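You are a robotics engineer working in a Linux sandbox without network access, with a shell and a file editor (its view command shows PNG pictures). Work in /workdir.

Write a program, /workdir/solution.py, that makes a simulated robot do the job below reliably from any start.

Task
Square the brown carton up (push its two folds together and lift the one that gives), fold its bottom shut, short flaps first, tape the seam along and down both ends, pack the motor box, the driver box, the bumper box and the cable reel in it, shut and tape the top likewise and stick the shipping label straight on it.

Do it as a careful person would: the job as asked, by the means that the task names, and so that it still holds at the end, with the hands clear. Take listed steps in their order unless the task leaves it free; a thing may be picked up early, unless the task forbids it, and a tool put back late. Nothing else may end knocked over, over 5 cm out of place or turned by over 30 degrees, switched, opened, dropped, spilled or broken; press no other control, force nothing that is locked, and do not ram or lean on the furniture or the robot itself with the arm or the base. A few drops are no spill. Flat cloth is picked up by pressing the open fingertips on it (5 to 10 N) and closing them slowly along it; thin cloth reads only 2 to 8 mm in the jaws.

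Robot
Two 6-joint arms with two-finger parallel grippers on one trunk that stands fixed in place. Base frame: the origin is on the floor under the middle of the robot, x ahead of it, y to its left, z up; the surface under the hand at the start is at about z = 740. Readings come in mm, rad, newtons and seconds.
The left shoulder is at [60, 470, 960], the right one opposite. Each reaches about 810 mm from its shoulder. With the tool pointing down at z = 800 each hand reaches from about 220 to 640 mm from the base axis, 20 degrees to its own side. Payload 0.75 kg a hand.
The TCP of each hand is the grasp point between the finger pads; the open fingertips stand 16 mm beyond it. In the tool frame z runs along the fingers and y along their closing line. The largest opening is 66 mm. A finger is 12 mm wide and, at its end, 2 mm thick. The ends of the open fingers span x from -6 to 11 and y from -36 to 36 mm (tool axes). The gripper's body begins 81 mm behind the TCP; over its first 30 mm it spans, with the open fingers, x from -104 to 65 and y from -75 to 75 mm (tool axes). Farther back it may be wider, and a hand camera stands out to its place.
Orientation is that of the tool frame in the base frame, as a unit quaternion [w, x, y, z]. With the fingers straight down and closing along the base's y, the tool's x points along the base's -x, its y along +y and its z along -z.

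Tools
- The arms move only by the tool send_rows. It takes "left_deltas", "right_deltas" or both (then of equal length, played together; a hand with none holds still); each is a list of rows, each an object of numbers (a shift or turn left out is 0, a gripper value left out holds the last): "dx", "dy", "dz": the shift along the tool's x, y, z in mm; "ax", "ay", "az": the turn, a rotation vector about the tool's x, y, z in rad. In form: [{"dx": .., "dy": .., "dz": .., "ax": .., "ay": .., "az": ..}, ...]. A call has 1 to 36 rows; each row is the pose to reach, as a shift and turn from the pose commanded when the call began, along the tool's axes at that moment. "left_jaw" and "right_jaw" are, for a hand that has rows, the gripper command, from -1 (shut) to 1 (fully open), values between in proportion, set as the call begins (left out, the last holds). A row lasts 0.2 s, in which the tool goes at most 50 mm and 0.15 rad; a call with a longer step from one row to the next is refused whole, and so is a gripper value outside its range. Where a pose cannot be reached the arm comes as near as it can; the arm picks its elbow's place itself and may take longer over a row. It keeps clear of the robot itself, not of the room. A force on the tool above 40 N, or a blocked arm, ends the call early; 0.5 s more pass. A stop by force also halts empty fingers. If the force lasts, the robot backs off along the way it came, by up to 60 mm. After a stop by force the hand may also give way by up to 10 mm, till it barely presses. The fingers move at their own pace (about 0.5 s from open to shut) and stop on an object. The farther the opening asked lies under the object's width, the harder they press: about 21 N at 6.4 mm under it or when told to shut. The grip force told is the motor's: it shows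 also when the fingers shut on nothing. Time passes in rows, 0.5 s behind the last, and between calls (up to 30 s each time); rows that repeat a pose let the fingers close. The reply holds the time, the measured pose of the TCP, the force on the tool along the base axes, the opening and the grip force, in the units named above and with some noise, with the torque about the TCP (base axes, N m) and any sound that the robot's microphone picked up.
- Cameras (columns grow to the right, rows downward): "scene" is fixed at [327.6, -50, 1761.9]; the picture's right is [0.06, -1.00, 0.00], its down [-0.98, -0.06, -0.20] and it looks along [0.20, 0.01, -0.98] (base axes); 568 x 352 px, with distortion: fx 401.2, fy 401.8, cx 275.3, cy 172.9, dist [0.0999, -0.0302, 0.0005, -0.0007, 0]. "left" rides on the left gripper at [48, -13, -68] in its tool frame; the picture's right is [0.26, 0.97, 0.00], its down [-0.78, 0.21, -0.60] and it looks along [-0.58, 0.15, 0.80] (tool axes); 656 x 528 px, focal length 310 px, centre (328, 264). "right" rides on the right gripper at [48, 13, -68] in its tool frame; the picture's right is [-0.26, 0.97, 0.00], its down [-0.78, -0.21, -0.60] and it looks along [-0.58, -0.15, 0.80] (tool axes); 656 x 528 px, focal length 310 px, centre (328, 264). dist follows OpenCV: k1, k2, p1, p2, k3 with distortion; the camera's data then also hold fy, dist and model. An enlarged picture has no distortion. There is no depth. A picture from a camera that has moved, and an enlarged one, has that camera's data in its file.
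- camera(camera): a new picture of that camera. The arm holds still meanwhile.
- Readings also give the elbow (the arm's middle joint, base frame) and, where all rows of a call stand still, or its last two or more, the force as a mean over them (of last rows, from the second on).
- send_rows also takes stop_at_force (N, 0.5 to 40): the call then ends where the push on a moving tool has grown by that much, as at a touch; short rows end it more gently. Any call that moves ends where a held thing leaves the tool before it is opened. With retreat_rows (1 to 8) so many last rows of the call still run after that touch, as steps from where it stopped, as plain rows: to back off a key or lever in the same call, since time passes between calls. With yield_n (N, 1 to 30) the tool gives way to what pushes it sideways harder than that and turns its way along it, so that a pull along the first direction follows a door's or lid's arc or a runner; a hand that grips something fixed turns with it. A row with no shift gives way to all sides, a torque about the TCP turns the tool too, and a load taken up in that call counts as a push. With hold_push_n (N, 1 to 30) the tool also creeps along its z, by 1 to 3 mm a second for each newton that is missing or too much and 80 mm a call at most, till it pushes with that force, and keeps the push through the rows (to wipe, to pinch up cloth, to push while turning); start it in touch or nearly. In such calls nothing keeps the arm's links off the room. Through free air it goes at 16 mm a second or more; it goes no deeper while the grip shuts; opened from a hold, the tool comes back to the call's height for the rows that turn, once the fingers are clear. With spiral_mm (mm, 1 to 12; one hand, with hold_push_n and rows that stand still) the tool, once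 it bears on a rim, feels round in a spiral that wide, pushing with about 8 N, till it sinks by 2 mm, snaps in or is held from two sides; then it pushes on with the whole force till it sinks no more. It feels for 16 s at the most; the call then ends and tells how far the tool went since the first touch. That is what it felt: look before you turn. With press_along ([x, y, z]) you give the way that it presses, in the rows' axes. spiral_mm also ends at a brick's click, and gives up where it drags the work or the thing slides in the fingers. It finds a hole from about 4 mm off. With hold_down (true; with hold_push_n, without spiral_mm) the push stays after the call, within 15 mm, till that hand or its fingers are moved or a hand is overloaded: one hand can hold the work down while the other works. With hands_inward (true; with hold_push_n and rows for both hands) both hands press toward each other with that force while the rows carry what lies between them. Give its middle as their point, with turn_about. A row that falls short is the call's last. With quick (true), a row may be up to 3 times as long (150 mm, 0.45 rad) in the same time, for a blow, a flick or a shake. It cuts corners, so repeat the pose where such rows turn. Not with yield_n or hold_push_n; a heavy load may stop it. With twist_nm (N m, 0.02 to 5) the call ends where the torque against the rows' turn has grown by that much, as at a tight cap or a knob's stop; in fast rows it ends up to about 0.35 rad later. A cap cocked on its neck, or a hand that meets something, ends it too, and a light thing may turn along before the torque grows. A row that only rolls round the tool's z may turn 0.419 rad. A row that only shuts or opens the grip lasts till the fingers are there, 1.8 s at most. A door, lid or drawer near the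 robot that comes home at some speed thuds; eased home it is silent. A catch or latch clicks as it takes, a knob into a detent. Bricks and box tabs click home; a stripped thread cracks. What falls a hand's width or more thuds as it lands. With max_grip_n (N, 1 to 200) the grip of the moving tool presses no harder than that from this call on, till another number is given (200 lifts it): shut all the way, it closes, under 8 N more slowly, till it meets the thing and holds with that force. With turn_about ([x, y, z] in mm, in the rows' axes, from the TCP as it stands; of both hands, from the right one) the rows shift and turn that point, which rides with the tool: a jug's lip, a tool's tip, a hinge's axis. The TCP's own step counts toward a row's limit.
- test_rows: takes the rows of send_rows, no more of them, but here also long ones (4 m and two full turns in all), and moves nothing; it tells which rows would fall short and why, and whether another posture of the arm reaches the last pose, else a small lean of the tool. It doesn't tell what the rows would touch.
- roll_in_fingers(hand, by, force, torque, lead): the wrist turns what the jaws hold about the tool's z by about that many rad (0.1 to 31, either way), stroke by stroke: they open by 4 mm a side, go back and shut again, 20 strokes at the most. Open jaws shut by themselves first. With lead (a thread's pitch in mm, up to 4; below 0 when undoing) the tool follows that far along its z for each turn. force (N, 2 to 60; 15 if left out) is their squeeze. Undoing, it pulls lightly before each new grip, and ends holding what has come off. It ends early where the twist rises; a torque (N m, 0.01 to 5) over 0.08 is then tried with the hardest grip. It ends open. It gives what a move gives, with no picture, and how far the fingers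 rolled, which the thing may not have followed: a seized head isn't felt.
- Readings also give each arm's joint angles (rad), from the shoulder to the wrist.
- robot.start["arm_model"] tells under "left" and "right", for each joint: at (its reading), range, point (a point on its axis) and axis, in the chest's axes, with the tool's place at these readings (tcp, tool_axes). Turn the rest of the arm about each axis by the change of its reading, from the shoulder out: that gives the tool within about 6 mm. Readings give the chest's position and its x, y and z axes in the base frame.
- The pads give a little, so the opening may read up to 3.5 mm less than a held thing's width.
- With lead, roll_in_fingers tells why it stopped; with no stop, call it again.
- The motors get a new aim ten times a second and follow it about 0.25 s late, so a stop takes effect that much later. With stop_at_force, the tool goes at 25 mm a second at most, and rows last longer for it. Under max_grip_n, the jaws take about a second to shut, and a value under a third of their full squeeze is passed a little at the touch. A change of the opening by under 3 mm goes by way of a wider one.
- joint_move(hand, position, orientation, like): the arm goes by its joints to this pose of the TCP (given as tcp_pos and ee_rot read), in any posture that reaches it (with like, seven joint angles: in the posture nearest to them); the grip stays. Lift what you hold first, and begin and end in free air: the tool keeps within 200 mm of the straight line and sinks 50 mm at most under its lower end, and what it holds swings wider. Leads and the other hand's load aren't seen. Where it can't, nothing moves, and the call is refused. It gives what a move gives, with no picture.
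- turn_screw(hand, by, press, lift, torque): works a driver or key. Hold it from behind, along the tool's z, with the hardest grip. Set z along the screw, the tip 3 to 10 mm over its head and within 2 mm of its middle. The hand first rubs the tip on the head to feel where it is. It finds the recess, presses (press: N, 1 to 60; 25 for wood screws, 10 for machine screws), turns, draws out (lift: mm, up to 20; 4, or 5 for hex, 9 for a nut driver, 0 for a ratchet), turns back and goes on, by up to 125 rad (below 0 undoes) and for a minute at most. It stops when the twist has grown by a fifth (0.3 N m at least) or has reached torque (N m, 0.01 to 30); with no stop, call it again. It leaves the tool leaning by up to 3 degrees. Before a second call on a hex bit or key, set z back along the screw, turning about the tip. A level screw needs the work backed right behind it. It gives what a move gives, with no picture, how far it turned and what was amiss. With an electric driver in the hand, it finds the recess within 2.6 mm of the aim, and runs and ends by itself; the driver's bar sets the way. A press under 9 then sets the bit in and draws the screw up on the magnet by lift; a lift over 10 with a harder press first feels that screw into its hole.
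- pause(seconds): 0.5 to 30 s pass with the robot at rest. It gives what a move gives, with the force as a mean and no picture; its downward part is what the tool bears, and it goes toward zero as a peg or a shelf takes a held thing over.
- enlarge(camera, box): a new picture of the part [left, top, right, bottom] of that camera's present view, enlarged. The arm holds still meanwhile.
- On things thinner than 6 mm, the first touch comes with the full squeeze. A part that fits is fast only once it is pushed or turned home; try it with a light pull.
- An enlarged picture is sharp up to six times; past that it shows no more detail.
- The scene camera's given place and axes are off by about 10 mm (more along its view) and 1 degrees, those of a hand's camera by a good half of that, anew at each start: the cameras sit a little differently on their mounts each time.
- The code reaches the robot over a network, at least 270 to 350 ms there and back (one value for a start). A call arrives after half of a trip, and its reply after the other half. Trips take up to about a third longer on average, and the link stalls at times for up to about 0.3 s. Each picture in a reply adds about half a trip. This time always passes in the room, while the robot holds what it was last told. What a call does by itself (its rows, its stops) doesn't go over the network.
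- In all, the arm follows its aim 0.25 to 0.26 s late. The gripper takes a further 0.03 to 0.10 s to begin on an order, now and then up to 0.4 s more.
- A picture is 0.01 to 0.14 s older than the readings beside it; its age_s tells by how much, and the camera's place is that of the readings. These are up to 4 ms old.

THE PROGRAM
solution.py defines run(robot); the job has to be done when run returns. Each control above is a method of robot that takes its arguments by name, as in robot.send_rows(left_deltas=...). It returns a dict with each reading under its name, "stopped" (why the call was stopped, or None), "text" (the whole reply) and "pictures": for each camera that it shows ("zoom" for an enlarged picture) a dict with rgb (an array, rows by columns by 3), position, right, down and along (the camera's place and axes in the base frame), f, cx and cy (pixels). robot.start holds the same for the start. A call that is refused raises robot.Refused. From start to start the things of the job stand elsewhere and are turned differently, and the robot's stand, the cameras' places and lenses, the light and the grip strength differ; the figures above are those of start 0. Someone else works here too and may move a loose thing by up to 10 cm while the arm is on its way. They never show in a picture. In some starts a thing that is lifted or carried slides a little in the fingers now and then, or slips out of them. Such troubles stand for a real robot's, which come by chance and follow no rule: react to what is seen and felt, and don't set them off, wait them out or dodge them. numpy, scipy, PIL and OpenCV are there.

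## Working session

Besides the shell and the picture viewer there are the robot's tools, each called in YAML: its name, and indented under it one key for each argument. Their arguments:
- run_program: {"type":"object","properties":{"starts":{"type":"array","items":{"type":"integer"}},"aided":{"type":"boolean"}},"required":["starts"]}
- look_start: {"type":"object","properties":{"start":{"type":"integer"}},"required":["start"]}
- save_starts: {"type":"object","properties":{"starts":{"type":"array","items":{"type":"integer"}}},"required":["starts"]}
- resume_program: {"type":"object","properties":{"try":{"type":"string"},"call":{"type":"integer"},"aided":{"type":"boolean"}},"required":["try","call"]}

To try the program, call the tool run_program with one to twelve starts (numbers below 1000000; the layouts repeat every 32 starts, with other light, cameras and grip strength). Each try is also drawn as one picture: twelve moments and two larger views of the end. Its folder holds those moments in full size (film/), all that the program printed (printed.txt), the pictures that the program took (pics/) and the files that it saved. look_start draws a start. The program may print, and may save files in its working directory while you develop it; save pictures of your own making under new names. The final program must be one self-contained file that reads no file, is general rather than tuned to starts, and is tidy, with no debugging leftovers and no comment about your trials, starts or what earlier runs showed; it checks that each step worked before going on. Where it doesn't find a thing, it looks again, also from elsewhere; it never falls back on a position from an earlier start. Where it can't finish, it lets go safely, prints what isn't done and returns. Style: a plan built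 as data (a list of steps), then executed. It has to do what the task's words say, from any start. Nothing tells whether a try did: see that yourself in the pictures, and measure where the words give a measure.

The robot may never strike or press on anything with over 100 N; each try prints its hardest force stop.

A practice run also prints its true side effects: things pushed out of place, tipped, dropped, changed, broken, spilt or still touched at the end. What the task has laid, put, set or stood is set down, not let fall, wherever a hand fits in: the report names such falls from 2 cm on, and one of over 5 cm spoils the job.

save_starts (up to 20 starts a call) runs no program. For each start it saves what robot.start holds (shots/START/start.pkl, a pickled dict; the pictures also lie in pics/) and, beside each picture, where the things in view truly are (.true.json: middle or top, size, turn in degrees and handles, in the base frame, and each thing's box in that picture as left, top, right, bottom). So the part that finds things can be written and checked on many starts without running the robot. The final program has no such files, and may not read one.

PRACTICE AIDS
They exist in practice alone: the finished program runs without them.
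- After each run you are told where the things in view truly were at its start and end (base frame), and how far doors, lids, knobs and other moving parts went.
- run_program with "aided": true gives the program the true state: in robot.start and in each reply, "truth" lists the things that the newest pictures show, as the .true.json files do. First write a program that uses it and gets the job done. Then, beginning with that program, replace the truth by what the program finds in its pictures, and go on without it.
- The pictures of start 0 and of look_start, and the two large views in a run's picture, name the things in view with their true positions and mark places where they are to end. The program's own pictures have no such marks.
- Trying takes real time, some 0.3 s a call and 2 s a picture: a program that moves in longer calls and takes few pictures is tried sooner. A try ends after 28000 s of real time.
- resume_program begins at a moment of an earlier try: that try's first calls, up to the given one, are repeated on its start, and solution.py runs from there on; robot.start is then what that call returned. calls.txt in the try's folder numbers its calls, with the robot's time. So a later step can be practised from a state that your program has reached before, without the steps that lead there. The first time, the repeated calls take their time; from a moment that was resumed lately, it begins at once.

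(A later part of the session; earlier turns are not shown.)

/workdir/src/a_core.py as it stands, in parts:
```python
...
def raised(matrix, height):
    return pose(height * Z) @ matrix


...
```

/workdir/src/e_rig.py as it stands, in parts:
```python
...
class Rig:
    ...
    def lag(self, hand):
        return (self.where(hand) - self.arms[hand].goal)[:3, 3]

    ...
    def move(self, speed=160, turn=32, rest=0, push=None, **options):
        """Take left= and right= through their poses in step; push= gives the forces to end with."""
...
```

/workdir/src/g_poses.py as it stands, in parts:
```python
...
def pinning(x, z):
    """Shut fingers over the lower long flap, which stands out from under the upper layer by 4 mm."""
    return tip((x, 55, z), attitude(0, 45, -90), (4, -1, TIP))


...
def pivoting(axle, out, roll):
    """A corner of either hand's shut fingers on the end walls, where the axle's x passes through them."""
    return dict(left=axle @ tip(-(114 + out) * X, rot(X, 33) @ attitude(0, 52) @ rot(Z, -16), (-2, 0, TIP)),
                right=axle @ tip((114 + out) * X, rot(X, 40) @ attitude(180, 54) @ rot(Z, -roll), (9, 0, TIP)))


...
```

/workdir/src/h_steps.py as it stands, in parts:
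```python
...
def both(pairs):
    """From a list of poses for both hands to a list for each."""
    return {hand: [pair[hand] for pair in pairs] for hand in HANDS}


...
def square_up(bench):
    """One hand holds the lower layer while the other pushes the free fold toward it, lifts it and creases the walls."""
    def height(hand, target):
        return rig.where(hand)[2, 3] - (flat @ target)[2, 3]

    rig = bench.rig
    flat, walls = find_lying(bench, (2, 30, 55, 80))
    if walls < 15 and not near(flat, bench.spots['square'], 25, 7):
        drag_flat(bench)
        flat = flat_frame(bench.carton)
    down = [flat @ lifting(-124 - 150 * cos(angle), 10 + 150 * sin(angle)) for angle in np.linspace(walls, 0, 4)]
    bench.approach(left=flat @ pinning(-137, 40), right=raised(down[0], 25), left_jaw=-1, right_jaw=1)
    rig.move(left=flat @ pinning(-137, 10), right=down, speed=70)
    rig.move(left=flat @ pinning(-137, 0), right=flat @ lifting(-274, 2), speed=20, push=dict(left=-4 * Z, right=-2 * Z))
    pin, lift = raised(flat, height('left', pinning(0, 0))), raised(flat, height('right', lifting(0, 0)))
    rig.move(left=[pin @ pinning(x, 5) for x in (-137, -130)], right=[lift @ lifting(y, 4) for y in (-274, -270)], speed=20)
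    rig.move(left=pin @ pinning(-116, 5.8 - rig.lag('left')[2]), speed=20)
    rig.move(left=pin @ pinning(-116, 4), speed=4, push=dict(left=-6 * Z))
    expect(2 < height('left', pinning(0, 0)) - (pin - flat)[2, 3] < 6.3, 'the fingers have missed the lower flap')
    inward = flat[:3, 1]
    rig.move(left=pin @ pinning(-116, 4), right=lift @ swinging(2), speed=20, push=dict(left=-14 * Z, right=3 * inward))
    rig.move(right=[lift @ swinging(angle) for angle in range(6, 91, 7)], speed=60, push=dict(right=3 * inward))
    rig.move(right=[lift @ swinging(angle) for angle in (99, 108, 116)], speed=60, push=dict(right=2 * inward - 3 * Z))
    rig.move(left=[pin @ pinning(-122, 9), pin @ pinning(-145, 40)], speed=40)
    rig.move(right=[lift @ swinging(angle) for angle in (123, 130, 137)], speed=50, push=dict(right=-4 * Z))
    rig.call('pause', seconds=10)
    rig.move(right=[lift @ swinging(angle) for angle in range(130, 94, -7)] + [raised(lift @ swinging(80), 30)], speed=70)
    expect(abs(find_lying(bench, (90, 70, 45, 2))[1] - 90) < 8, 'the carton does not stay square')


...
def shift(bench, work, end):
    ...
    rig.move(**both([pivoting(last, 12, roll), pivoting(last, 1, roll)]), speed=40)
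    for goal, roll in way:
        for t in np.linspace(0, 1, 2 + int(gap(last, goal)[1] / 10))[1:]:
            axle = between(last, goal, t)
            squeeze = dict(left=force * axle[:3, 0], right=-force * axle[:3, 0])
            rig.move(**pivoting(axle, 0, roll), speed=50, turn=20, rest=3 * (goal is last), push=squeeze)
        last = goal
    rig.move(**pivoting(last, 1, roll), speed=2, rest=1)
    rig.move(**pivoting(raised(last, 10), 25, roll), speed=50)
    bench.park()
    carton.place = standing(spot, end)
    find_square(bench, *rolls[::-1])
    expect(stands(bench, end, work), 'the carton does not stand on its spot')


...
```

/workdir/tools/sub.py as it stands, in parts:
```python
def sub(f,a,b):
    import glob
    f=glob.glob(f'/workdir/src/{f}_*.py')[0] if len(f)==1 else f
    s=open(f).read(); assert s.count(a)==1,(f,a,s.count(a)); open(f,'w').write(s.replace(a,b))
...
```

```bash
cd /workdir && cat src/b_shapes.py src/d_sight.py; cat dev/dbg.py; cat tools/mk.sh tools/sum.sh
```

```text
# ---------------------------------------------------------------- the shapes of things

Solid = namedtuple('Solid', 'place half sides')  # a prism: a block with 4 sides, a drum with more
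TABLE = 740.0


def block(x, y, z, place=np.eye(4)):
    low, high = np.array([x, y, z], float).T
    return Solid(place @ pose((low + high) / 2), np.abs(high - low) / 2, 4)


def drum(x, y, radius, z):
    return block((x - radius, x + radius), (y - radius, y + radius), z)._replace(sides=32)


def moved(place, solids):
    return [solid._replace(place=place @ solid.place) for solid in solids]


@lru_cache
def unit_prism(sides):
    """Corners, face normals and edges (two corners and two faces each, the upright ones last)."""
    k = np.arange(sides)
    after, angles = (k + 1) % sides, 360 * k / sides
    ring = np.column_stack([cos(angles - 180 / sides), sin(angles - 180 / sides), 0 * k]) / cos(180 / sides)
    normals = np.vstack([np.column_stack([cos(angles), sin(angles), 0 * k]), -Z, Z])
    edges = np.hstack([[k, after, k, 0 * k + sides], [k + sides, after + sides, k, 0 * k + sides + 1],
                       [after, after + sides, k, after]])
    return np.vstack([ring - Z, ring + Z]), normals, edges


def corners(solid):
    return apply(solid.place, unit_prism(solid.sides)[0] * solid.half)


def cloud(solids, spacing=25):
    """Points that fill these solids."""
    points = []
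    for solid in solids:
        lattice = np.stack(np.meshgrid(*(np.linspace(-1, 1, 2 + int(2 * half / spacing)) for half in solid.half)), -1)
        lattice = lattice.reshape(-1, 3)
        if solid.sides > 4:
            lattice[:, :2] /= np.maximum(1, norm(lattice[:, :2], axis=1, keepdims=True))
        points.append(apply(solid.place, lattice * solid.half))
    return np.vstack(points)


def within(solid, points):
    return (points - solid.place[:3, 3]) @ solid.place[:3, :3]


def clearance(points, solids):
    """The least distance from these points to these solids; below 0 where one is inside."""
    least = np.inf
    for solid in solids:
        local = within(solid, points)
        out = np.abs(local) - solid.half
        if solid.sides > 4:
            out = np.column_stack([np.hypot(local[:, 0], local[:, 1]) - solid.half[0], out[:, 2]])
        least = min(least, np.min(norm(np.maximum(out, 0), axis=1) + np.minimum(out.max(1), 0)))
    return least


def carton_shape(walls, *flaps):
    """x runs to the short wall that lies uppermost in the flat carton, y to the long one that does, z to the top.

    walls is 0 when flat and 90 when square; the flaps (bottom, then top; each at +x, +y, -x, -y) are shut at 90.
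    """
    across, outward = vec(-cos(walls), sin(walls), 0), vec(sin(walls), cos(walls), 0)
    solids = []
    for side, (middle, out) in enumerate([(110 * X, outward), (75 * across, Y), (-110 * X, -outward), (-75 * across, -Y)]):
        wall = pose(middle + 2 * out, np.column_stack([out, vec(-out[1], out[0], 0), Z]))
        length, height = (110, 48) if side % 2 else (75, 44)
        solids.append(block((-2, 2), (-length, length), (-height, height), wall))
        for end, angle in zip((-1, 1), flaps[side::4]):
            hinge = wall @ pose(end * height * Z, ry(-end * np.radians(angle)))
            solids.append(block((-2, 2), (3 - length, length - 3), (0, end * 76), hinge))
    return solids


def lying(walls):
    """The carton's place when it lies on a long wall: from the table under that wall's middle, with its top along x."""
    return pose((0, -75 * cos(walls), 4 + 75 * sin(walls)), np.column_stack([Y, Z, X]))


ROLLER = vec(104, -60.5, 2)


def gun_shape():
    """From the middle of the roll, x runs toward the nose and z along the roll's axis."""
    return [drum(0, 0, 53.7, (-22, 26)), drum(0, 0, 36.7, (0, 26.4)), block((-188.5, -59.5), (-36.5, -16), (-13, 14)),
            drum(*ROLLER[:2], 12, (-24, 28))]


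def box_shape(length, width, height):
    return [block((-length / 2, length / 2), (-width / 2, width / 2), (-height / 2, height / 2))]


def reel_shape(length, width, height):
    top = height / 2
    return [drum(0, 0, width / 2, (top - 1.5, top)), drum(0, 0, width / 2, (-top, 1.5 - top)),
            drum(0, 0, length / 2 - 5, (1.5 - top, top - 1.5))]


def label_shape():
    """x runs along the label, away from the end that stands over the feeder's edge."""
    return box_shape(114, 76, 0.2)


def feeder_shape():
    """With the label on it, and in the label's frame."""
    return label_shape() + [block((-24, 84), (-59, 59), (-75.5, -1.5))]


def leaflet_shape(length):
    """From the middle of its foot, it leans back along x."""
    return [block((0, length), (-205, 205), (-2, 0), pose(6 * Z, rot(Y, -60)))]


class Thing:
    """Something on the table: its colours, its shape, and its place and form as last seen."""

    def __init__(self, name, colours, shape, form=(), height=0, yaws=range(-90, 90, 10)):
        self.name, self.colours, self.shape, self.form = name, colours.split(), shape, vec(*form)
        self.place, self.yaws = pose((500, 0, TABLE + height)), yaws

    @property
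    def middle(self):
        return self.place[:3, 3]

    def solids(self):
        return moved(self.place, self.shape(*self.form))


# ---------------------------------------------------------------- pictures

# Logarithms of red over green, blue over green and brightness, less those of the table.
COLOURS = dict(table=(0, 0, -0.1), shade=(0.035, -0.05, -0.7), brown=(0.12, -0.11, -0.55), white=(-0.08, 0.19, 0.1),
               pink=(0.24, 0.28, -0.3), blue=(-0.55, 0.7, -0.7), red=(0.9, 0.08, -1.1), orange=(0.36, -0.55, -0.6),
               green=(-0.7, 0, -0.7), dark=(-0.1, 0.22, -1.5))


def sample(image, pixels, outside=None):
    """The image's values at a table of pixels."""
    border = dict(borderMode=cv2.BORDER_REPLICATE) if outside is None else dict(borderValue=(outside,) * 3)
    return cv2.remap(np.float32(image), np.float32(np.clip(pixels, -9, 9999)), None, cv2.INTER_LINEAR, **border)


def painted(shape, point_sets):
    """A mask of the convex hulls of these sets of pixels."""
    mask = np.zeros(shape, np.uint8)
    for points in point_sets:
        cv2.fillConvexPoly(mask, cv2.convexHull(np.int32(np.clip(points, -3e4, 3e4) * 8)), 1, shift=3)
    return mask


def grown(mask, pixels):
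    return cv2.dilate(np.uint8(mask), np.ones((2 * pixels + 1,) * 2, np.uint8))


class View:
    """A picture, the lens and place of the camera that took it, and how the arms stood."""

    def __init__(self, camera, picture, q, widths):
        self.camera, self.q, self.widths = camera, q, widths
        self.place = self.told = pose(picture['position'], frame(vec(*picture['along']), x=vec(*picture['right'])))
        self.focal = vec(picture['f'], picture.get('fy') or picture['f'])
        self.centre = vec(picture['cx'], picture['cy']) - 0.5
        self.dist = None if picture.get('dist') is None else vec(*picture['dist'])
        red, green, blue = cv2.split(np.log(cv2.GaussianBlur(np.float32(picture['rgb']), (0, 0), 0.8) + 4))
        self.tones, self.shape = np.dstack([red - green, blue - green, green]), green.shape
        self.shades = np.sqrt(cv2.GaussianBlur(np.float32(picture['rgb']), (0, 0), 0.7) / 128)
        self.colours = self.dim = self.hidden = None

    def distort(self, plain):
        if self.dist is None:
            return plain
        k1, k2, p1, p2, k3 = self.dist
        x, y = plain[..., 0], plain[..., 1]
        r = np.minimum(x * x + y * y, 2)
        gain = 1 + r * (k1 + r * (k2 + r * k3))
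        return np.stack([x * gain + 2 * p1 * x * y + p2 * (r + 2 * x * x),
                         y * gain + 2 * p2 * x * y + p1 * (r + 2 * y * y)], -1)

    def pixels(self, points):
        local = (points - self.place[:3, 3]) @ self.place[:3, :3]
        return self.centre + self.focal * self.distort(local[..., :2] / np.maximum(local[..., 2:], 1.0))

    def tones_at(self, points):
        tones = sample(self.tones, self.pixels(points)[None], np.nan)[0]
        return tones[np.isfinite(tones[:, 0])]

    def sort_colours(self, table):
        """Name each pixel's colour. The exposure changes, so the table's brightness is brought up to date."""
        bare = norm(self.tones[..., :2] - table[:2], axis=2) < 0.04
        if bare.mean() > 0.03:
            table[2] = np.percentile(self.tones[bare, 2], 65)
        self.dim = self.tones[..., 2] < table[2] - 0.9
        weighed = np.float32((self.tones - table) * (1, 0.8, 0.15))
        self.colours = np.argmin([np.square(weighed - np.float32(vec(*colour) * (1, 0.8, 0.15))).sum(2)
                                  for colour in COLOURS.values()], 0)

    def coloured(self, *names):
        return np.isin(self.colours, [list(COLOURS).index(name) for name in names])

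    def mask_out(self, parts):
        ahead = [part for part in parts if np.median((part - self.place[:3, 3]) @ self.place[:3, 2]) > 20]
        body = painted(self.shape, map(self.pixels, ahead))
        black = np.uint8(self.coloured('dark') | (self.camera in HANDS) & self.dim) & grown(body, 30)
        black = cv2.morphologyEx(black, cv2.MORPH_OPEN, np.ones((5, 5), np.uint8)) | 1 - grown(1 - body, 10)
        self.hidden = grown(cv2.morphologyEx(black, cv2.MORPH_CLOSE, np.ones((9, 9), np.uint8)), 3)

    def on_level(self, points, z):
        """Where the lines of sight through these points meet a level plane."""
        eye = self.place[:3, 3]
        return eye + (points - eye) * ((z - eye[2]) / np.minimum(points[..., 2:] - eye[2], -1))


def grid(low, high, step, z):
    x, y = np.meshgrid(np.arange(low[0], high[0], step), np.arange(low[1], high[1], step))
    return np.dstack([x, y, 0 * x + z])


def spot(view, thing, radius, yaws, others=(), table=(-np.inf, np.inf)):
    """Put the thing where, within a radius and turned by one of the yaws, its outline best covers its colours.

    Returns how well it does, up to 1. What is covered, in shade or beyond the table counts for little.
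    """
    z, solids = thing.middle[2], thing.solids()
    size = max(norm(view.on_level(corners(solid), z) - thing.middle, axis=1).max() for solid in solids)
    step = max(1.5, size / 50)
    half, rim = int(1.2 * size / step) + 8, 4
    reach = half + int(radius / step)
    points = grid(thing.middle - reach * step, thing.middle + (reach + 0.5) * step, step, z)
    taken = painted(view.shape, [view.pixels(corners(solid)) for solid in others])
    own = np.where(view.hidden | grown(taken, 2) | view.coloured('shade'), 0.3, view.coloured(*thing.colours))
    own, best = sample(own, view.pixels(points), 0.3), (-1, thing.place)
    ground = view.on_level(points, TABLE)[..., :2]
    own[np.any((ground < table[0]) | (ground > table[1]), 2)] *= 1 if 'red' in thing.colours else 0.3
    for yaw in yaws:
        turn = flat_pose(*thing.middle, yaw) @ pose(-thing.middle)
        inside = painted((2 * half + 1,) * 2, [(view.on_level(corners(solid), z) - thing.middle)[:, :2] / step + half
                                               for solid in moved(turn, solids)])
        around = grown(inside, rim) - inside
        scores = cv2.matchTemplate(own, np.float32(inside / inside.sum() - around / around.sum()), cv2.TM_CCORR)
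        _, score, _, (column, row) = cv2.minMaxLoc(scores)
        if score > best[0]:
            best = score, pose(points[row + half, column + half] - thing.middle) @ turn @ thing.place
    thing.place = best[1]
    return best[0]


def outline(view, solids, others, spacing=7):
    """Points on the edges in view: the solid that each belongs to, its place in it, and the edge's normal in the picture."""
    eye, rows = view.place[:3, 3], []
    for index, solid in enumerate(solids):
        ends, normals, (a, b, one, other) = unit_prism(solid.sides)
        facing = normals @ (within(solid, eye) / solid.half) > 1
        smooth = (solid.sides > 4) & (other < solid.sides)
        shown = np.where(smooth, facing[one] ^ facing[other], facing[one] | facing[other])
        a, b = ends[a[shown]] * solid.half, ends[b[shown]] * solid.half
        first, last = (ray / norm(ray, axis=1, keepdims=True) for ray in (a - within(solid, eye), b - within(solid, eye)))
        run = np.cumsum(np.append(0, norm(first - last, axis=1) * view.focal[0]))
        edge, share = np.divmod(np.interp(np.arange(spacing / 2, run[-1], spacing), run, np.arange(len(run))), 1)
        a, b = a[np.int32(edge)], b[np.int32(edge)]
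        local = a + (b - a) * share[:, None]
        rows.append(np.column_stack([0 * edge + index, local / solid.half, apply(solid.place, local),
                                     apply(solid.place, local + (b - a) / 100)]))
    rows = np.vstack(rows)
    index, points = np.int32(rows[:, 0]), rows[:, 4:7]
    pixels = view.pixels(points)
    along = view.pixels(rows[:, 7:]) - pixels
    keep = np.all((pixels > 3) & (pixels < vec(*view.shape[::-1]) - 4), 1)
    keep[keep] = view.hidden[tuple(np.int32(pixels[keep].T[::-1]))] == 0
    for number, solid in enumerate([*solids, *others]):
        normals = unit_prism(solid.sides)[1] / (solid.half + 0.3)
        start = within(solid, points) @ normals.T
        slope = normals @ within(solid, eye) - start + 1e-12
        crossing = (1 - start) / slope
        keep &= (index == number) | (np.where(slope < 0, crossing, 0).max(1, initial=0)
                                     > np.where(slope > 0, crossing, 1).min(1, initial=1))
    return index[keep], rows[keep, 1:4], along[keep, ::-1] * (1, -1) / norm(along[keep], axis=1, keepdims=True)


class Edges:
    """The edges that a picture shows within reach of those of a thing: of its colours, or of any kind."""

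    def __init__(self, view, thing, reach, by_colour, others):
        solids = thing.solids()
        self.view, self.thing = view, thing
        self.index, self.local, self.normals = outline(view, solids, others)
        self.pixels = view.pixels(self.points(solids))
        self.offsets = self.weights = np.zeros((0, 2 * reach + 1))
        if not len(self.index):
            return
        steps = np.arange(-reach - 4, reach + 5)
        lines = self.pixels[:, None] + self.normals[:, None] * steps[:, None]
        strip = [lines + self.normals[:, None, ::-1] * (k, -k) for k in (-2.5, -1.2, 0, 1.2, 2.5)]
        if by_colour:
            inside = sample(painted(view.shape, [view.pixels(corners(solid)) for solid in solids]), lines)
            own = cv2.GaussianBlur(np.float32(view.coloured(*thing.colours)), (0, 0), 1.5)
            profile = np.mean([sample(own, line) for line in strip], 0)
            strength = (profile[:, 6:] - profile[:, :-6]) * np.round(inside[:, [reach + 6]] - inside[:, [reach + 2]])
            faint, clear = 0.4, 0.8
        else:
            profile = np.mean([sample(view.shades, line) for line in strip], 0)
            change = profile[:, 4:-2] - profile[:, 2:-4]
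            strength = norm(2.5 * change - 1.5 * change.mean(2, keepdims=True), axis=2)
            faint, clear = 0.025, 0.08
        before, here, after = strength[:, :-2], strength[:, 1:-1], strength[:, 2:]
        peak = (here > before) & (here >= after) & (sample(view.hidden, lines[:, 4:-4], 1) == 0)
        self.offsets = steps[4:-4] + peak * (after - before) / np.maximum(4 * here - 2 * before - 2 * after, 1e-6)
        self.weights = peak * np.clip((here - faint) / (clear - faint), 0, 1)

    def points(self, solids):
        places = np.array([solid.place * [*solid.half, 1] for solid in solids])[self.index]
        return np.einsum('nij,nj->ni', places[:, :3, :3], self.local) + places[:, :3, 3]

    def shifts(self, solids):
        return np.sum((self.view.pixels(self.points(solids)) - self.pixels) * self.normals, 1)


COARSE, FINE = ((14, True), (6, False), (3, False)), ((8, False), (4, False))
NEAR_BY = ((14, False), (6, False), (3, False))


def adjust(sightings, change, spread, rounds, others=(), first=None):
    """Find the numbers, likely to lie within spread, with which change() brings the things' edges onto the pictures'.

    Returns the share of the edge points of each sighting (view, thing) that the picture bears out.
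    """
    things = list(dict.fromkeys(thing for _, thing in sightings))
    axes = np.diag(spread)[np.asarray(spread) > 0]
    value = np.zeros(len(axes)) if first is None else first / spread

    def shifts(trial):
        change(trial @ axes)
        solids = {thing: thing.solids() for thing in things}
        return np.concatenate([edges.shifts(solids[edges.thing]) for edges in found])

    for reach, by_colour in rounds:
        found = [Edges(view, thing, reach, by_colour,
                       [*others, *(solid for other in things if other is not thing for solid in other.solids())])
                 for view, thing in sightings]
        offsets, weights = np.vstack([edges.offsets for edges in found]), np.vstack([edges.weights for edges in found])
        slopes = np.column_stack([shifts(value + 1e-4 * axis) * 1e4 for axis in np.eye(len(axes))])
        step = np.zeros(len(axes))
        for blur in np.geomspace(0.6 * reach, max(0.7, reach / 8), 12):
            pull = weights * np.exp(-0.5 * ((offsets - (slopes @ step)[:, None]) / blur) ** 2)
            total = pull.sum(1) + 1e-9
            weighed = slopes.T * (total / (total + 0.2) / (2 + blur ** 2))
            step = np.linalg.solve(weighed @ slopes + np.eye(len(axes)), weighed @ ((pull * offsets).sum(1) / total) - value)
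        value += step
        misses = np.abs(offsets - shifts(value)[:, None])
    borne = np.any((weights > 0.2) & (misses < 1.3), 1)
    return [part.sum() / max(len(part), 12) for part in np.split(borne, np.cumsum([len(e.index) for e in found])[:-1])]


def refine(thing, views, spread=(10, 10, 0, 0, 0, 0.1), form_spread=0, rounds=COARSE, others=()):
    """Fit a thing's place (shifts in mm, turns in rad) and form to these pictures."""
    place, form = thing.place, thing.form

    def change(numbers):
        thing.place = pose(place[:3, 3]) @ small_pose(numbers[:6]) @ pose(rotation=place[:3, :3])
        thing.form = form + numbers[6:]

    return np.mean(adjust([(view, thing) for view in views], change, [*spread, *(0 * form + form_spread)], rounds, others))


def calibrate(rig, sightings, rounds):
    """Fit the errors of the joints' zeros and of the cameras' places, together with the places of the things seen."""
    places = {thing: thing.place for _, thing in sightings}
    views = list(dict.fromkeys(view for view, _ in sightings))

    def change(numbers):
        rig.set_errors(numbers[:36])
        for (thing, place), (x, y, yaw) in zip(places.items(), numbers[36:].reshape(-1, 3)):
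            thing.place = flat_pose(*(place[:3, 3] + (x, y, 0)), yaw) @ pose(rotation=place[:3, :3])
        for view, play in zip(views, numbers[-6 * len(views):].reshape(-1, 6)):
            view.place = rig.camera_place(view) @ small_pose(play * (view.camera in HANDS))

    arm = [0.015, 0.005, 0.005, 0.04, 0.04, 0.06, 5, 5, 3, 5, 5, 5, 0.01, 0.01, 0.01]
    spread = arm * 2 + [10, 10, 15, 0.017, 0.017, 0.017] + [40, 40, 5] * len(places) + ([0.4] * 3 + [0.002] * 3) * len(views)
    return adjust(sightings, change, spread, rounds, first=np.pad(rig.errors, (0, len(spread) - 36)))




# ================= development helpers
import os, pickle, time, sys, traceback
np.set_printoptions(precision=1, suppress=True, linewidth=200)
START = int(re.search(r'start(\d+)', os.getcwd()).group(1)) if 'start' in os.getcwd() else 0
class G: n = 0; truth = {}; fresh = {}; shots = []; marks = {}; bench = None; resume = {}; loud = (); stop = 99; step = ''; tries = 3; k = 0; dry = False; fails = 0
def ints(v): return str(np.round(v).astype(int).tolist()).replace(' ', '')
def fl(v): return str(np.round(np.asarray(v, float), 1).tolist()).replace(' ', '')
def log(*a): open('log.txt', 'a').write(' '.join(map(str, a)) + '\n')
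def say(*a): print(*a); log(*a)
def slim(r): return {a: b for a, b in r.items() if a not in ('pictures', 'truth', 'text', 'arm_model')}
def see(r):
    if r.get('truth'): G.fresh = {t['name']: t for t in r['truth']}; G.truth.update(G.fresh)
def wrapm(cls, name):
    old = getattr(cls, name)
    def deco(f): setattr(cls, name, lambda *a, **k: f(old, *a, **k))
    return deco
def caller():
    for f in traceback.extract_stack()[::-1]:
        if f.name not in ('caller', '_', '<lambda>', 'move', 'go', 'jaws', 'park', 'call', 'view', 'close_up', 'glances', 'find', 'recognise', 'approach'): return f'{f.name}:{f.lineno}'
@wrapm(Rig, 'call')
def _(old, s, tool, **k):
    r = old(s, tool, **k); G.n += 1; see(r)
    for c, p in (r.get('pictures') or {}).items():
        G.shots.append(dict(n=G.n, camera=k.get('camera', c), picture={a: b for a, b in p.items() if a != 'rgb'}, reading=slim(s.reading), truth=r.get('truth'), state=state(), by=caller()))
        log(f'   PIC {len(G.shots)} n={G.n}', k.get('camera'), caller())
    if re.search('short|reach|clear', r.get('text', '')): say('   TEXT', G.n, caller(), ' '.join(l for l in r['text'].splitlines() if re.search('short|reach|clear', l))[:200])
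    if r.get('stopped'): say('   STOPPED', G.n, caller(), r['stopped'][:160])
    if r.get('heard'): log('   HEARD', G.n, r['heard'])
    return r
@wrapm(Rig, 'move')
def _(old, s, **k):
    try: return old(s, **k)
    finally:
        o = f"  [{G.n} t={s.reading['time']:.0f}] {caller()}"
        for h in HANDS:
            if h in k: m = s.where(h); o += f" |{h[0]} {ints(m[:3,3])} e{fl(m[:3,3]-s.arms[h].goal[:3,3])} F{ints(s.reading[h+'_ft_force'])} w{s.width(h):.0f}"
        log(o)
SIDES = ('left', 'back', 'right', 'front')
def true_carton(T):
    n = 'brown carton '
    th = [T[n + k + ' wall']['now'] if k != 'back' else 180 - T[n + k + ' wall']['now'] for k in SIDES[:3] if n + k + ' wall' in T]
    if not th: return None, None
    th = th[0]; u = vec(-cos(th), sin(th), 0); m = vec(sin(th), cos(th), 0)
    mid = dict(left=110 * X + 2 * m, right=-110 * X - 2 * m, back=75 * u + 2 * Y, front=-75 * u - 2 * Y)
    A, B, form = [], [], vec(th, *[np.nan] * 8)
    for i, k in enumerate(SIDES):
        for e, s in (('bottom', -1), ('top', 1)):
            t = T.get(f'{n}{k} {e} flap')
            if t: A.append(mid[k] + s * Z * (44 if k in ('left', 'right') else 48)); B.append(t['pivot']); form[3 + 2 * s + i] = t['now']
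        t = T.get(f'{n}{k} wall' if k != 'front' else n[:-1])
        if t: A.append(mid[k]); B.append(t['centre'])
    A, B = np.array(A), np.array(B); R = Rotation.align_vectors(B - B.mean(0), A - A.mean(0))[0].as_matrix()
    return pose(B.mean(0) - R @ A.mean(0), R), form
def versus(thing, T=None):
    T = G.fresh if T is None else T
    o = f'{thing.name} {ints(thing.middle)}'
    if thing.shape is carton_shape:
        K, form = true_carton(T); o += f' h{heading(thing.place[:, 0]):.0f} {ints(thing.form)}'
        if K is not None: o += f' ERR {fl(thing.middle - K[:3, 3])} {gap(K, thing.place)[1]:.1f}deg z{fl(K[:3, 2])} true {ints(np.nan_to_num(form, nan=-99))}'
        return o
    t = T.get('red tape gun' if thing.shape is gun_shape else 'shipping label' if thing.shape is feeder_shape else thing.name)
    if not t: return o
    c = apply(thing.place, (-36.5, -9.5, 0)) if thing.shape is gun_shape else thing.middle
    return o + f" ERR {fl(c - t['centre'])} yaw {wrap(heading(thing.place[:, 0]) - (t.get('yaw') or 0), 90):.0f} tilt {t.get('tilt')}"
@wrapm(Bench, 'recognise')
def _(old, s, thing, view, *a, **k):
    r = old(s, thing, view, *a, **k); log(f'   SEEN {view.camera} {r:.2f}', versus(thing)); return r
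@wrapm(Bench, 'check_hold')
def _(old, s, hand):
    a = s.arms[hand]; g = a.grip; r = old(s, hand); log('   HOLD', fl(a.grip[:3, 3] - g[:3, 3]), f'{gap(a.grip, g)[1]:.1f}deg', versus(a.thing)); return r
def every(b): return {t.name: t for t in (b.carton, b.leaflet, b.feeder, b.gun, b.label, *b.goods.values())}
def state():
    b = G.bench
    if b is None: return None
    return pickle.dumps(dict(n=G.n, truth=G.truth, things={n: (t.place, t.form) for n, t in every(b).items()}, on=[t.name for t in b.things],
        bench={k: v for k, v in b.__dict__.items() if k not in ('rig', 'arms', 'carton', 'leaflet', 'feeder', 'gun', 'label', 'goods', 'things')},
        errors=b.rig.errors, tones=b.rig.table_tones, reading=slim(b.rig.reading), scene=G.scene,
        arms={h: dict({k: a.__dict__[k] for k in ('goal', 'q_goal', 'sent', 'rub', 'push', 'contact', 'adrift', 'grip', 'weight')}, thing=a.thing and a.thing.name) for h, a in b.arms.items()}))
def restore(b, d):
    T = every(b); G.n, G.truth = d['n'], d['truth']
    for n, (p, f) in d['things'].items(): T[n].place, T[n].form = p, f
    b.things = [T[n] for n in d['on']]; b.__dict__.update(d['bench']); b.rig.reading = d['reading']; b.rig.set_errors(d['errors']); b.rig.table_tones = d['tones']
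    for h, a in d['arms'].items(): b.arms[h].__dict__.update(a, thing=T.get(a['thing']))
class Stop(Exception): pass
def peek(b, tag='', thing=None):
    thing = thing or b.carton; b.close_up(thing); say('   PEEK', tag, versus(thing), [n for n in G.fresh if 'tape' in n and 'gun' not in n] or '')
_run, FULL = run, list(PLAN)
def run(robot):
    first, d = 0, None
    if START in G.resume:
        G.marks = pickle.load(open(f'/workdir/runs/{G.resume[START]}_start{START}/marks.pkl', 'rb'))
        first = min(G.marks, key=lambda k: abs(pickle.loads(G.marks[k])['reading']['time'] - robot.start['time'])); d = pickle.loads(G.marks[first]); G.first = first
        G.marks = {k: v for k, v in G.marks.items() if k <= first}
        robot.start.setdefault('pictures', {})['scene'] = dict(d['scene'], rgb=np.zeros((352, 568, 3), np.uint8))
        for k, v in d['reading'].items(): robot.start.setdefault(k, v)
    G.scene = {k: v for k, v in robot.start['pictures']['scene'].items() if k != 'rgb'}; see(robot.start)
    def staged(k, name, step):
        def f(bench, *a):
            if G.bench is None:
                G.bench = bench
                if d: restore(bench, d)
            G.marks.setdefault(k, state()); G.step, G.k = name, k
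            if k >= G.stop or G.fails >= G.tries: raise Stop()
            say(f"== {k} {name} call {G.n} t={bench.rig.reading['time']:.0f}")
            try: step(bench, *a)
            except Exception as e: G.fails += 1; log('FAILED', e); raise
        return f
    PLAN[:] = [(name, staged(k, name, step), *a) for k, (name, step, *a) in enumerate(FULL)][first:]
    try: _run(robot)
    except Stop: say('stopped at', G.k, 'call', G.n)
    except Exception: say('\n'.join(l[:170] for l in traceback.format_exc().splitlines() if l.strip()[:1] not in '^~')[-900:])
    if not G.dry: pickle.dump(G.shots, open('shots.pkl', 'wb')); pickle.dump(G.marks, open('marks.pkl', 'wb'))
    print(' ' * 3000)
def true_roller(b):
    b.rig.close_up(np.array([b.carton.middle, b.rig.where('right')[:3, 3]]), 250); T = dict(G.fresh)
    if 'red tape gun' not in T: b.rig.view('right'); T.update(G.fresh)
    K = true_carton(T)[0]; g = T['red tape gun']
    if K is not None: G.top = top_frame(K)
    c, h = (apply(inv(G.top), p)[1] for p in (g['centre'], g['handles'][0]))
    return f"true y {c + 1.5 * (c - h):.1f} (c {c:.1f}) read {fl(apply(inv(G.top) @ b.rig.where('right') @ inv(b.arms['right'].grip), ROLLER))} top {fl(G.top[:2, 3])}"
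#!/bin/bash
# solution.py = src + dev helpers + stdin
cd /workdir; cat src/[a-y]_*.py dev/dbg.py > solution.py; tee dev/exp.py >> solution.py; python3 -c "import solution" && python3 -m pyflakes solution.py 2>/dev/null | grep -v "redefinition\|imported but" | head
#!/bin/bash
# sum.sh RUN : failures of each start of a run
cd /workdir; for R in runs/$1_start*; do echo "--- $R"; awk '/^==/{s=$2; t=$NF; next} /FAILED|STOPPED|TEXT|Traceback|Error|thud/{print "  [" s " " t "] " $0} END{print "  last " s " " t}' $R/log.txt | cut -c1-${W:-170}; done
```

```bash
cd /workdir && cat tools/dry.py dev/stubs.py tools/sub.py; sed -n 528,532p src/h_steps.py
```

```text
# kinematic dry run of the plan: dry.py [layouts]
import sys
exec(open('/workdir/dev/lay.py').read().replace("if __name__=='__main__'","if 0"))
import traceback
def caller():
    for f in traceback.extract_stack()[::-1]:
        if f.filename.endswith(('h_steps.py','i_plan.py')): return f'{f.name}:{f.lineno}'
    return '-'
class Mock:
    class Refused(Exception): pass
    def __getattr__(s,n):
        def f(**k):
            W['t']+=0.35+k.get('seconds',0.5)+0.2*len(k.get('left_deltas') or k.get('right_deltas') or []); W['n']+=1
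            r=dict(B.rig.reading,stopped=None,text='',heard=['rip'])
            for h,a in B.arms.items():
                r[h+'_joint angles']=np.insert(a.q_goal,2,0)
                if h+'_jaw' in k: r[h+'_width']=(k[h+'_jaw']+1)*33 or (48 if 'pick' in caller() else 22 if 'take_gun' in caller() else 3 if 'stand_up' in caller() else 0)
            return r
        return f
def note(kind,v,lim):
    k=(kind,caller())
    if v<lim: N[k]=min(N.get(k,1e9),v)
FINE_BODY={h:cloud(Arm(h).body,12) for h in HANDS}
_cmd=Arm.command
def command(a,q,push):
    if B:
        note(f'jump {a.name[0]}{np.round(q[3:],1)}',-np.abs(q-a.q_goal).max(),-1); note(f'limit {a.name[0]}{np.minimum(q-Q_MIN,Q_MAX-q).argmin()}',np.minimum(q-Q_MIN,Q_MAX-q).min(),.02)
        P=a.swept([a.true_pose(q)],B.rig.width(a.name)); o=B.arms['left' if a.name=='right' else 'right']
        note('plat '+a.name[0],clearance(np.vstack([P,cloud(a.solids(q)[-2:-1],60)]),[PLATFORM]),-8)
        for t in B.things:
            if t is not a.thing and t is not o.thing and norm(t.middle-P.mean(0))<520:
                own=t is B.carton or (t is B.gun and 'gun' in caller()) or (t is B.feeder and 'take_label' in caller()) or (t.name in B.goods and caller()[:3] in('pic','put','dra'))
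                Q=apply(a.true_pose(q),FINE_BODY[a.name]) if own else P; S=t.solids(); c=clearance(Q,S)
                if c<3 and not(t is B.carton and caller()[:5] in('fold_','stand','shift','squar','drag_') and not any(f.name=='go' for f in traceback.extract_stack())):
                    j=np.argmin([clearance(Q,[x]) for x in S]); Q=Q[(np.abs(within(S[j],Q))-S[j].half).max(1)<3]; i=np.argmin([clearance(x[None],[S[j]]) for x in Q]); p=apply(inv(a.true_pose(q)),Q[i])
                    part=[n for n,x in zip(('rail','wrist','cam','back'),a.body) if clearance(p[None],[x])<.1] or ['fing']
                    note(f'{a.name[0]}.{part[0]}-{t.name.split()[-1]}{j}',c,2)
        R.setdefault(a.name,[]).append((P,a.solids(q)))
    return _cmd(a,q,push)
Arm.command=command
_call=Rig.call
def call(r,tool,**k):
    if R:
        n=max(map(len,R.values()))
        for h,a in B.arms.items(): R.setdefault(h,[(a.swept([a.goal],r.width(h)),a.solids(a.q_goal))]*n)
        for (p,s),(p2,s2) in zip(R['left'],R['right']):
            if norm(p.mean(0)-p2.mean(0))<600: note('arms',min(clearance(p,s2),clearance(p2,s)),18)
        R.clear()
    return _call(r,tool,**k)
Rig.call=call
def find(b,t,states=None,**k):
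    W['t']+=1
    if states: t.place,t.form=states[0]
Bench.find=find
Bench.approach=lambda b,**k:b.go(**k)
for n in 'confirm check_hold'.split(): setattr(Bench,n,lambda *a,**k:None)
exec(open('/workdir/dev/stubs.py').read())
def expect(c,m):
    if not c and m not in OKAY: note('EXPECT '+m,0,1)
def survey_(b):
    b.park(); b.spots={w:best_spot(b,*WORK[w]) for w in WORK}
PLAN[0]=('survey',survey_)
for s in [int(x) for x in sys.argv[1:]] or range(32):
    B=None; b=bench_of(s); b.rig.robot=Mock(); B=b; N={}; R={}; W=dict(t=0,n=0); picks=0
    for name,step,*a in PLAN:
        try: step(b,*a)
        except Trouble as e: N[('TROUBLE '+str(e),name+' '+' '.join(f'{f.name}:{f.lineno}' for f in traceback.extract_tb(e.__traceback__) if 'h_steps' in f.filename))]=0
    print(s,f"t={W['t']:.0f} n={W['n']}",[[int(v) for v in (*p[:2,3],heading(p[:,0]))] for p in list(b.spots.values())[1:]],'; '.join(f'{k[0]}@{k[1]} {v:.2g}' for k,v in N.items()),flush=True)
OKAY=()
PLAN[9]=('tape',lay_tape,-1,5); PLAN[20]=('tape',lay_tape,1,5)
PLAN.pop(); Bench.glimpse=lambda b:b.carton.place
Bench.check_hold=lambda *a:1
def sub(f,a,b):
    import glob
    f=glob.glob(f'/workdir/src/{f}_*.py')[0] if len(f)==1 else f
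    s=open(f).read(); assert s.count(a)==1,(f,a,s.count(a)); open(f,'w').write(s.replace(a,b))
def redef(f,name,text):
    """replace a top-level or method def"""
    import glob,re
    f=glob.glob(f'/workdir/src/{f}_*.py')[0] if len(f)==1 else f
    L=open(f).read().split('\n'); i=[k for k,l in enumerate(L) if re.match(r'\s*(def|class) '+name+r'\b',l)]; assert len(i)==1,(name,i)
    i=i[0]; ind=len(L[i])-len(L[i].lstrip()); j=i+1
    while j<len(L) and (not L[j].strip() or len(L[j])-len(L[j].lstrip())>ind): j+=1
    while not L[j-1].strip(): j-=1
    if not text.strip():
        while j<len(L) and not L[j].strip(): j+=1
    open(f,'w').write('\n'.join(L[:i]+(text.strip('\n').split('\n') if text.strip() else [])+L[j:]))
    spot = label_spot(bench.carton)
    arc = [spot @ pose((99 - 97 * cos(angle), 0, 97 * sin(angle))) @ LABEL_GRIP for angle in (42, 34, 26, 18, 10, 3)]
    bench.approach(left=raised(arc[0], 25), right=raised(dabbing(spot, [90])[0], 40), right_jaw=jaw(52))
    rig.move(left=arc, speed=25)
    rig.move(right=dabbing(spot, (48, 22, -4))[:-1], speed=70)
```

```bash
cd /workdir && python3 - <<'E'
exec(open('tools/sub.py').read())
sub('h',"rig.move(**pivoting(raised(last, 10), 25, roll), speed=50)","rig.move(**both([pivoting(raised(last, up), out, roll) for up, out in ((10, 25), (50, 50))]), speed=70)")
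sub('h',"pinning(-116, 5.8 - rig.lag('left')[2])","pinning(-116, 5.2 - max(0, rig.lag('left')[2]))")
E
(python3 tools/dry.py 0 13 3 > /tmp/d1.txt & python3 tools/dry.py 11 6 21 > /tmp/d2.txt; wait); cat /tmp/d1.txt /tmp/d2.txt; for s in 43 53 66 36; do echo == $s; awk '/^== 2/{p=1} /^== 3/{p=0} p' runs/067_start$s/log.txt | grep -v PIC | cut -c1-200; done
```

```text
0 t=862 n=260 [[444, -110, -43], [444, 46, -56]] r.rail-carton0@shift:300 -2; jump l[-1.   0.1 -0.5]@stick_label:530 -2.1
13 t=820 n=252 [[444, -110, -43], [438, 46, -56]] r.rail-carton10@shift:300 -0.39; jump l[-0.9  0.  -0.7]@stick_label:530 -1.1
3 t=832 n=253 [[444, -110, -43], [402, 10, -62]] l.fing-feeder0@set_down:101 0.29; r.rail-carton0@shift:300 -1.9
11 t=854 n=255 [[444, -110, -43], [408, 22, -59]] l.fing-feeder0@pick:85 1.3; r.rail-carton1@shift:300 -1.6
6 t=940 n=285 [[444, -122, -42], [360, -32, -70]] 
21 t=897 n=272 [[444, -110, -43], [408, 22, -59]] r.rail-carton1@shift:300 -1.6
== 43
== 2 draw the flat carton into reach call 64 t=145
   SEEN scene 0.96 brown carton [462,-133,747] h121 [2,0,0,0,0,0,0,0,0]
  [66 t=154] drag_flat:1370 |l [333,-34,799] e[-1.3,0.0,3.2] F[-4,6,1] w0 |r [522,-230,799] e[2.7,2.3,1.2] F[-6,-4,1] w0
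   SEEN scene 0.94 brown carton [463,-133,747] h121 [2,0,0,0,0,0,0,0,0] ERR [1.8,-2.3,0.4] 0.3deg z[0.9,0.5,0.0] true [2,0,0,0,0,0,0,-99,0]
  [68 t=156] drag_flat:1371 |l [333,-34,772] e[-0.8,-0.2,2.2] F[-2,3,2] w0 |r [520,-232,771] e[0.9,0.8,-0.6] F[1,0,2] w0
  [69 t=158] drag_flat:1372 |l [334,-34,766] e[-0.4,-0.4,0.2] F[0,4,5] w0 |r [520,-232,770] e[0.6,0.8,1.7] F[-3,-2,7] w0
  [70 t=163] drag_flat:1373 |l [439,-22,766] e[-4.0,-1.8,1.2] F[-5,7,8] w0 |r [433,-294,768] e[-0.5,-1.2,0.0] F[4,2,2] w0
  [71 t=164] drag_flat:1374 |l [442,-21,808] e[-0.9,-1.2,3.3] F[1,-2,-3] w0 |r [436,-292,810] e[2.3,0.5,2.2] F[-1,0,-3] w0
   SEEN scene 0.96 brown carton [481,-183,747] h84 [2,0,0,0,0,0,0,0,0] ERR [1.8,-2.0,0.4] 0.1deg z[1.0,-0.1,-0.0] true [2,0,0,0,0,0,0,-99,-99]
FAILED the flat carton has not come along
  [73 t=167] withdraw:1746 |l [442,-21,809] e[-0.2,-1.1,4.6] F[0,-1,1] w25
  [74 t=169] withdraw:1746 |r [438,-291,813] e[4.4,1.5,4.5] F[4,2,-2] w25
  [75 t=171] withdraw:1747 |l [436,-12,850] e[-0.8,-0.5,3.0] F[6,-7,-2] w25 |r [435,-292,855] e[1.2,0.2,1.8] F[0,1,-3] w25
  [76 t=177] withdraw:1753 |l [250,579,1080] e[-0.1,-0.9,-0.3] F[3,1,3] w25
  [77 t=181] withdraw:1753 |r [250,-579,1081] e[-0.1,0.9,0.8] F[4,0,2] w25
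== 2 draw the flat carton into reach call 77 t=181
   SEEN scene 0.98 brown carton [481,-183,747] h84 [2,0,0,0,0,0,0,0,0]
  [79 t=189] drag_flat:1370 |l [431,-31,796] e[-1.3,-5.0,1.7] F[-4,5,2] w0 |r [471,-297,798] e[1.4,1.0,-0.4] F[-4,-3,2] w0
   SEEN scene 0.98 brown carton [481,-183,747] h84 [2,0,0,0,0,0,0,0,0] ERR [1.9,-2.2,0.4] 0.1deg z[1.0,-0.1,-0.0] true [2,0,0,0,0,0,0,-99,-99]
  [81 t=191] drag_flat:1371 |l [431,-32,772] e[-1.0,-5.4,3.5] F[-3,3,2] w0 |r [469,-297,772] e[-0.5,0.4,-0.4] F[1,1,1] w0
  [82 t=192] drag_flat:1372 |l [431,-31,769] e[-1.1,-5.1,4.2] F[-1,1,5] w0 |r [467,-298,768] e[-1.7,-0.1,-0.4] F[-1,-1,8] w0
  [83 t=195] drag_flat:1373 |l [442,-22,766] e[-1.1,-1.8,1.6] F[-5,7,8] w0 |r [436,-294,768] e[2.5,-1.8,0.4] F[6,2,0] w0
  [84 t=197] drag_flat:1374 |l [443,-23,811] e[0.4,-3.0,5.9] F[2,-3,-3] w0 |r [435,-292,811] e[1.5,0.9,3.0] F[0,0,-3] w0
   SEEN scene 0.96 brown carton [473,-184,747] h76 [2,0,0,0,0,0,0,0,0] ERR [1.7,-2.1,0.4] 0.3deg z[1.0,-0.2,-0.0] true [2,0,0,0,0,0,0,-99,-99]
== 53
== 2 draw the flat carton into reach call 90 t=195
   SEEN scene 0.96 brown carton [445,-217,747] h120 [2,0,0,0,0,0,0,0,0]
  [92 t=205] drag_flat:1370 |l [315,-115,795] e[-2.2,-3.0,1.2] F[-4,6,2] w0 |r [502,-316,797] e[0.3,0.7,-0.6] F[-6,-2,2] w0
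   SEEN scene 1.00 brown carton [445,-217,747] h120 [2,0,0,0,0,0,0,0,0] ERR [1.6,0.6,0.3] 0.1deg z[0.9,0.5,-0.0] true [2,0,0,-99,0,0,0,-99,0]
  [94 t=207] drag_flat:1371 |l [315,-115,771] e[-2.4,-2.8,2.9] F[-2,6,2] w0 |r [502,-317,772] e[0.4,-0.2,0.4] F[2,-1,1] w0
  [95 t=208] drag_flat:1372 |l [315,-115,767] e[-2.5,-2.1,3.1] F[-3,8,7] w0 |r [502,-318,769] e[0.3,-0.6,1.4] F[-3,-1,10] w0
  [96 t=213] drag_flat:1373 |l [438,-59,767] e[-4.4,-3.6,3.3] F[-8,6,8] w0 |r [401,-330,769] e[3.8,-4.7,0.9] F[6,0,1] w0
  [97 t=215] drag_flat:1374 |l [442,-55,805] e[-0.4,1.2,0.8] F[4,-5,-4] w0 |r [397,-327,808] e[0.1,-0.9,0.4] F[-1,-1,-3] w0
   SEEN scene 0.96 brown carton [446,-230,747] h71 [2,0,0,0,0,0,0,0,0] ERR [1.3,0.8,0.3] 0.1deg z[0.9,-0.3,0.0] true [2,0,0,-99,0,0,0,-99,0]
FAILED the flat carton has not come along
  [99 t=218] withdraw:1746 |l [442,-54,805] e[-0.4,1.6,1.3] F[0,-1,0] w25
  [100 t=220] withdraw:1746 |r [398,-327,810] e[1.8,-1.0,1.9] F[-1,0,-4] w25
  [101 t=221] withdraw:1747 |l [436,-46,847] e[0.8,0.3,1.7] F[6,-6,-2] w25 |r [397,-326,854] e[-0.0,0.1,1.3] F[-1,0,-3] w25
  [102 t=228] withdraw:1753 |l [250,579,1080] e[-0.3,-0.6,-0.2] F[4,2,2] w25
  [103 t=231] withdraw:1753 |r [250,-581,1081] e[-0.3,-0.7,1.0] F[1,1,-3] w25
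== 2 draw the flat carton into reach call 103 t=231
   SEEN scene 0.93 brown carton [446,-229,747] h71 [2,0,0,0,0,0,0,0,0]
  [105 t=240] drag_flat:1370 |l [427,-71,795] e[-3.4,-5.6,1.0] F[-5,6,2] w0 |r [408,-340,795] e[-1.2,-1.2,-2.6] F[0,-1,3] w0
   SEEN scene 0.95 brown carton [446,-230,747] h71 [2,0,0,0,0,0,0,0,0] ERR [1.4,1.0,0.3] 0.1deg z[0.9,-0.3,0.0] true [2,0,0,-99,0,0,0,-99,0]
  [107 t=242] drag_flat:1371 |l [427,-70,769] e[-4.2,-4.9,1.0] F[-4,6,2] w0 |r [410,-339,771] e[0.5,-0.5,-0.6] F[2,0,2] w0
  [108 t=243] drag_flat:1372 |l [427,-70,767] e[-4.1,-5.3,3.3] F[-1,1,6] w0 |r [409,-339,769] e[0.2,-0.7,1.2] F[0,-1,9] w0
  [109 t=246] drag_flat:1373 |l [436,-62,769] e[-6.0,-5.9,4.7] F[-8,8,9] w0 |r [394,-327,769] e[-2.3,-1.4,0.6] F[-7,-4,11] w0
  [110 t=248] drag_flat:1374 |l [443,-55,805] e[0.5,0.7,0.9] F[6,-8,-3] w0 |r [396,-326,809] e[-0.4,-0.3,0.8] F[-1,-1,-4] w0
   SEEN scene 0.96 brown carton [441,-222,747] h67 [2,0,0,0,0,0,0,0,0] ERR [1.3,0.9,0.3] 0.1deg z[0.9,-0.4,0.0] true [2,0,0,-99,0,0,0,-99,0]
== 66
== 2 draw the flat carton into reach call 79 t=166
   SEEN scene 0.98 brown carton [447,-294,747] h119 [2,0,0,0,0,0,0,0,0]
  [81 t=177] drag_flat:1370 |l [317,-192,797] e[-3.3,-4.4,3.6] F[-3,12,3] w0 |r [505,-395,798] e[2.0,-0.3,-0.3] F[-4,-1,2] w0
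   SEEN scene 0.97 brown carton [447,-295,747] h119 [2,0,0,0,0,0,0,0,0] ERR [-0.6,-6.1,0.4] 0.2deg z[0.9,0.5,-0.0] true [2,0,0,-99,0,0,0,0,-99]
  [83 t=179] drag_flat:1371 |l [317,-191,769] e[-2.8,-3.9,1.7] F[-4,11,3] w0 |r [502,-396,771] e[-0.2,-0.8,-0.7] F[1,-1,2] w0
  [84 t=180] drag_flat:1372 |l [317,-191,765] e[-2.9,-3.5,2.3] F[1,-5,3] w0 |r [503,-395,769] e[0.7,0.3,0.9] F[-3,-2,7] w0
  [85 t=186] drag_flat:1373 |l [426,-137,765] e[-4.8,-1.2,2.2] F[-6,10,8] w0 |r [353,-399,769] e[3.6,-2.0,1.2] F[5,-2,3] w0
  [86 t=188] drag_flat:1374 |l [430,-134,802] e[-1.2,2.1,-1.2] F[1,-4,-4] w0 |r [350,-397,808] e[0.8,0.1,-0.0] F[0,0,-4] w0
   SEEN scene 0.98 brown carton [415,-307,747] h64 [2,0,0,0,0,0,0,0,0] ERR [-1.0,-6.1,0.4] 0.3deg z[0.9,-0.4,-0.0] true [2,0,0,-99,0,0,0,0,-99]
FAILED the flat carton has not come along
  [88 t=190] withdraw:1746 |l [430,-135,805] e[-0.7,1.0,2.2] F[5,-12,-3] w25
  [89 t=191] withdraw:1746 |r [350,-397,808] e[0.6,0.1,0.5] F[0,0,-3] w25
  [90 t=193] withdraw:1747 |l [424,-126,847] e[0.2,-0.9,3.7] F[6,-11,-2] w25 |r [350,-397,853] e[0.7,0.0,-0.3] F[1,-1,-3] w25
  [91 t=200] withdraw:1753 |l [250,578,1080] e[0.1,-1.6,0.0] F[3,1,2] w25
  [92 t=204] withdraw:1753 |r [250,-581,1080] e[0.1,-1.0,0.2] F[1,0,-3] w25
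== 2 draw the flat carton into reach call 92 t=204
   SEEN scene 0.99 brown carton [415,-307,747] h64 [2,0,0,0,0,0,0,0,0] ERR [-0.8,-6.0,0.1] 0.3deg z[0.9,-0.4,-0.0] true [2,-99,0,-99,-99,-99,0,0,-99]
  [94 t=213] drag_flat:1370 |l [418,-145,797] e[-2.3,-3.7,3.9] F[-4,5,2] w0 |r [365,-410,796] e[0.8,0.2,-2.5] F[0,-1,3] w0
   SEEN scene 0.96 brown carton [416,-307,747] h64 [2,0,0,0,0,0,0,0,0] ERR [-0.8,-6.1,0.4] 0.4deg z[0.9,-0.4,-0.0] true [2,0,0,-99,0,0,0,0,-99]
  [96 t=215] drag_flat:1371 |l [418,-144,770] e[-2.1,-2.2,3.1] F[-5,10,3] w0 |r [364,-410,772] e[-0.1,0.1,0.4] F[1,0,2] w0
  [97 t=216] drag_flat:1372 |l [418,-143,766] e[-2.4,-1.5,2.5] F[-3,4,7] w0 |r [364,-410,769] e[-0.4,0.1,0.9] F[1,0,12] w0
  [98 t=219] drag_flat:1373 |l [431,-137,765] e[0.1,-1.0,1.7] F[-6,13,8] w0 |r [350,-397,769] e[0.8,0.4,1.0] F[1,2,5] w0
  [99 t=221] drag_flat:1374 |l [431,-137,804] e[0.4,-0.9,1.0] F[3,-7,-3] w0 |r [352,-399,809] e[2.9,-1.9,0.7] F[1,0,-2] w0
   SEEN scene 0.95 brown carton [412,-301,747] h58 [2,0,0,0,0,0,0,0,0] ERR [-0.8,-6.1,0.4] 0.2deg z[0.8,-0.5,-0.0] true [2,0,0,-99,0,0,0,0,-99]
== 36
== 2 draw the flat carton into reach call 54 t=112
   SEEN scene 0.97 brown carton [522,-198,747] h90 [2,0,0,0,0,0,0,0,0]
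  [56 t=121] drag_flat:1370 |l [452,-50,795] e[-3.5,-4.1,1.1] F[-5,6,2] w0 |r [523,-312,798] e[1.1,0.9,-0.2] F[-5,-2,1] w0
   SEEN scene 0.96 brown carton [522,-198,747] h90 [2,0,0,0,0,0,0,0,0] ERR [2.0,2.1,0.4] 0.3deg z[1.0,-0.0,-0.0] true [2,0,0,-99,0,0,0,0,-99]
  [58 t=123] drag_flat:1371 |l [452,-50,770] e[-3.5,-4.8,2.0] F[-6,6,2] w0 |r [522,-312,771] e[-0.2,0.4,-0.8] F[1,0,2] w0
  [59 t=125] drag_flat:1372 |l [453,-50,768] e[-2.2,-4.8,4.3] F[-3,5,6] w0 |r [522,-312,770] e[-0.2,0.5,1.7] F[0,-1,8] w0
  [60 t=129] drag_flat:1373 |l [447,-55,768] e[5.3,2.7,3.8] F[-5,9,9] w0 |r [418,-330,769] e[2.8,0.1,1.0] F[6,1,0] w0
  [61 t=130] drag_flat:1374 |l [439,-58,804] e[-3.2,-0.2,0.3] F[3,-4,-3] w0 |r [415,-331,809] e[0.3,-0.2,0.6] F[-1,-2,-4] w0
   SEEN scene 0.98 brown carton [473,-220,747] h74 [2,0,0,0,0,0,0,0,0] ERR [1.7,1.5,0.4] 0.2deg z[1.0,-0.3,-0.0] true [2,0,0,-99,0,0,0,0,-99]
```

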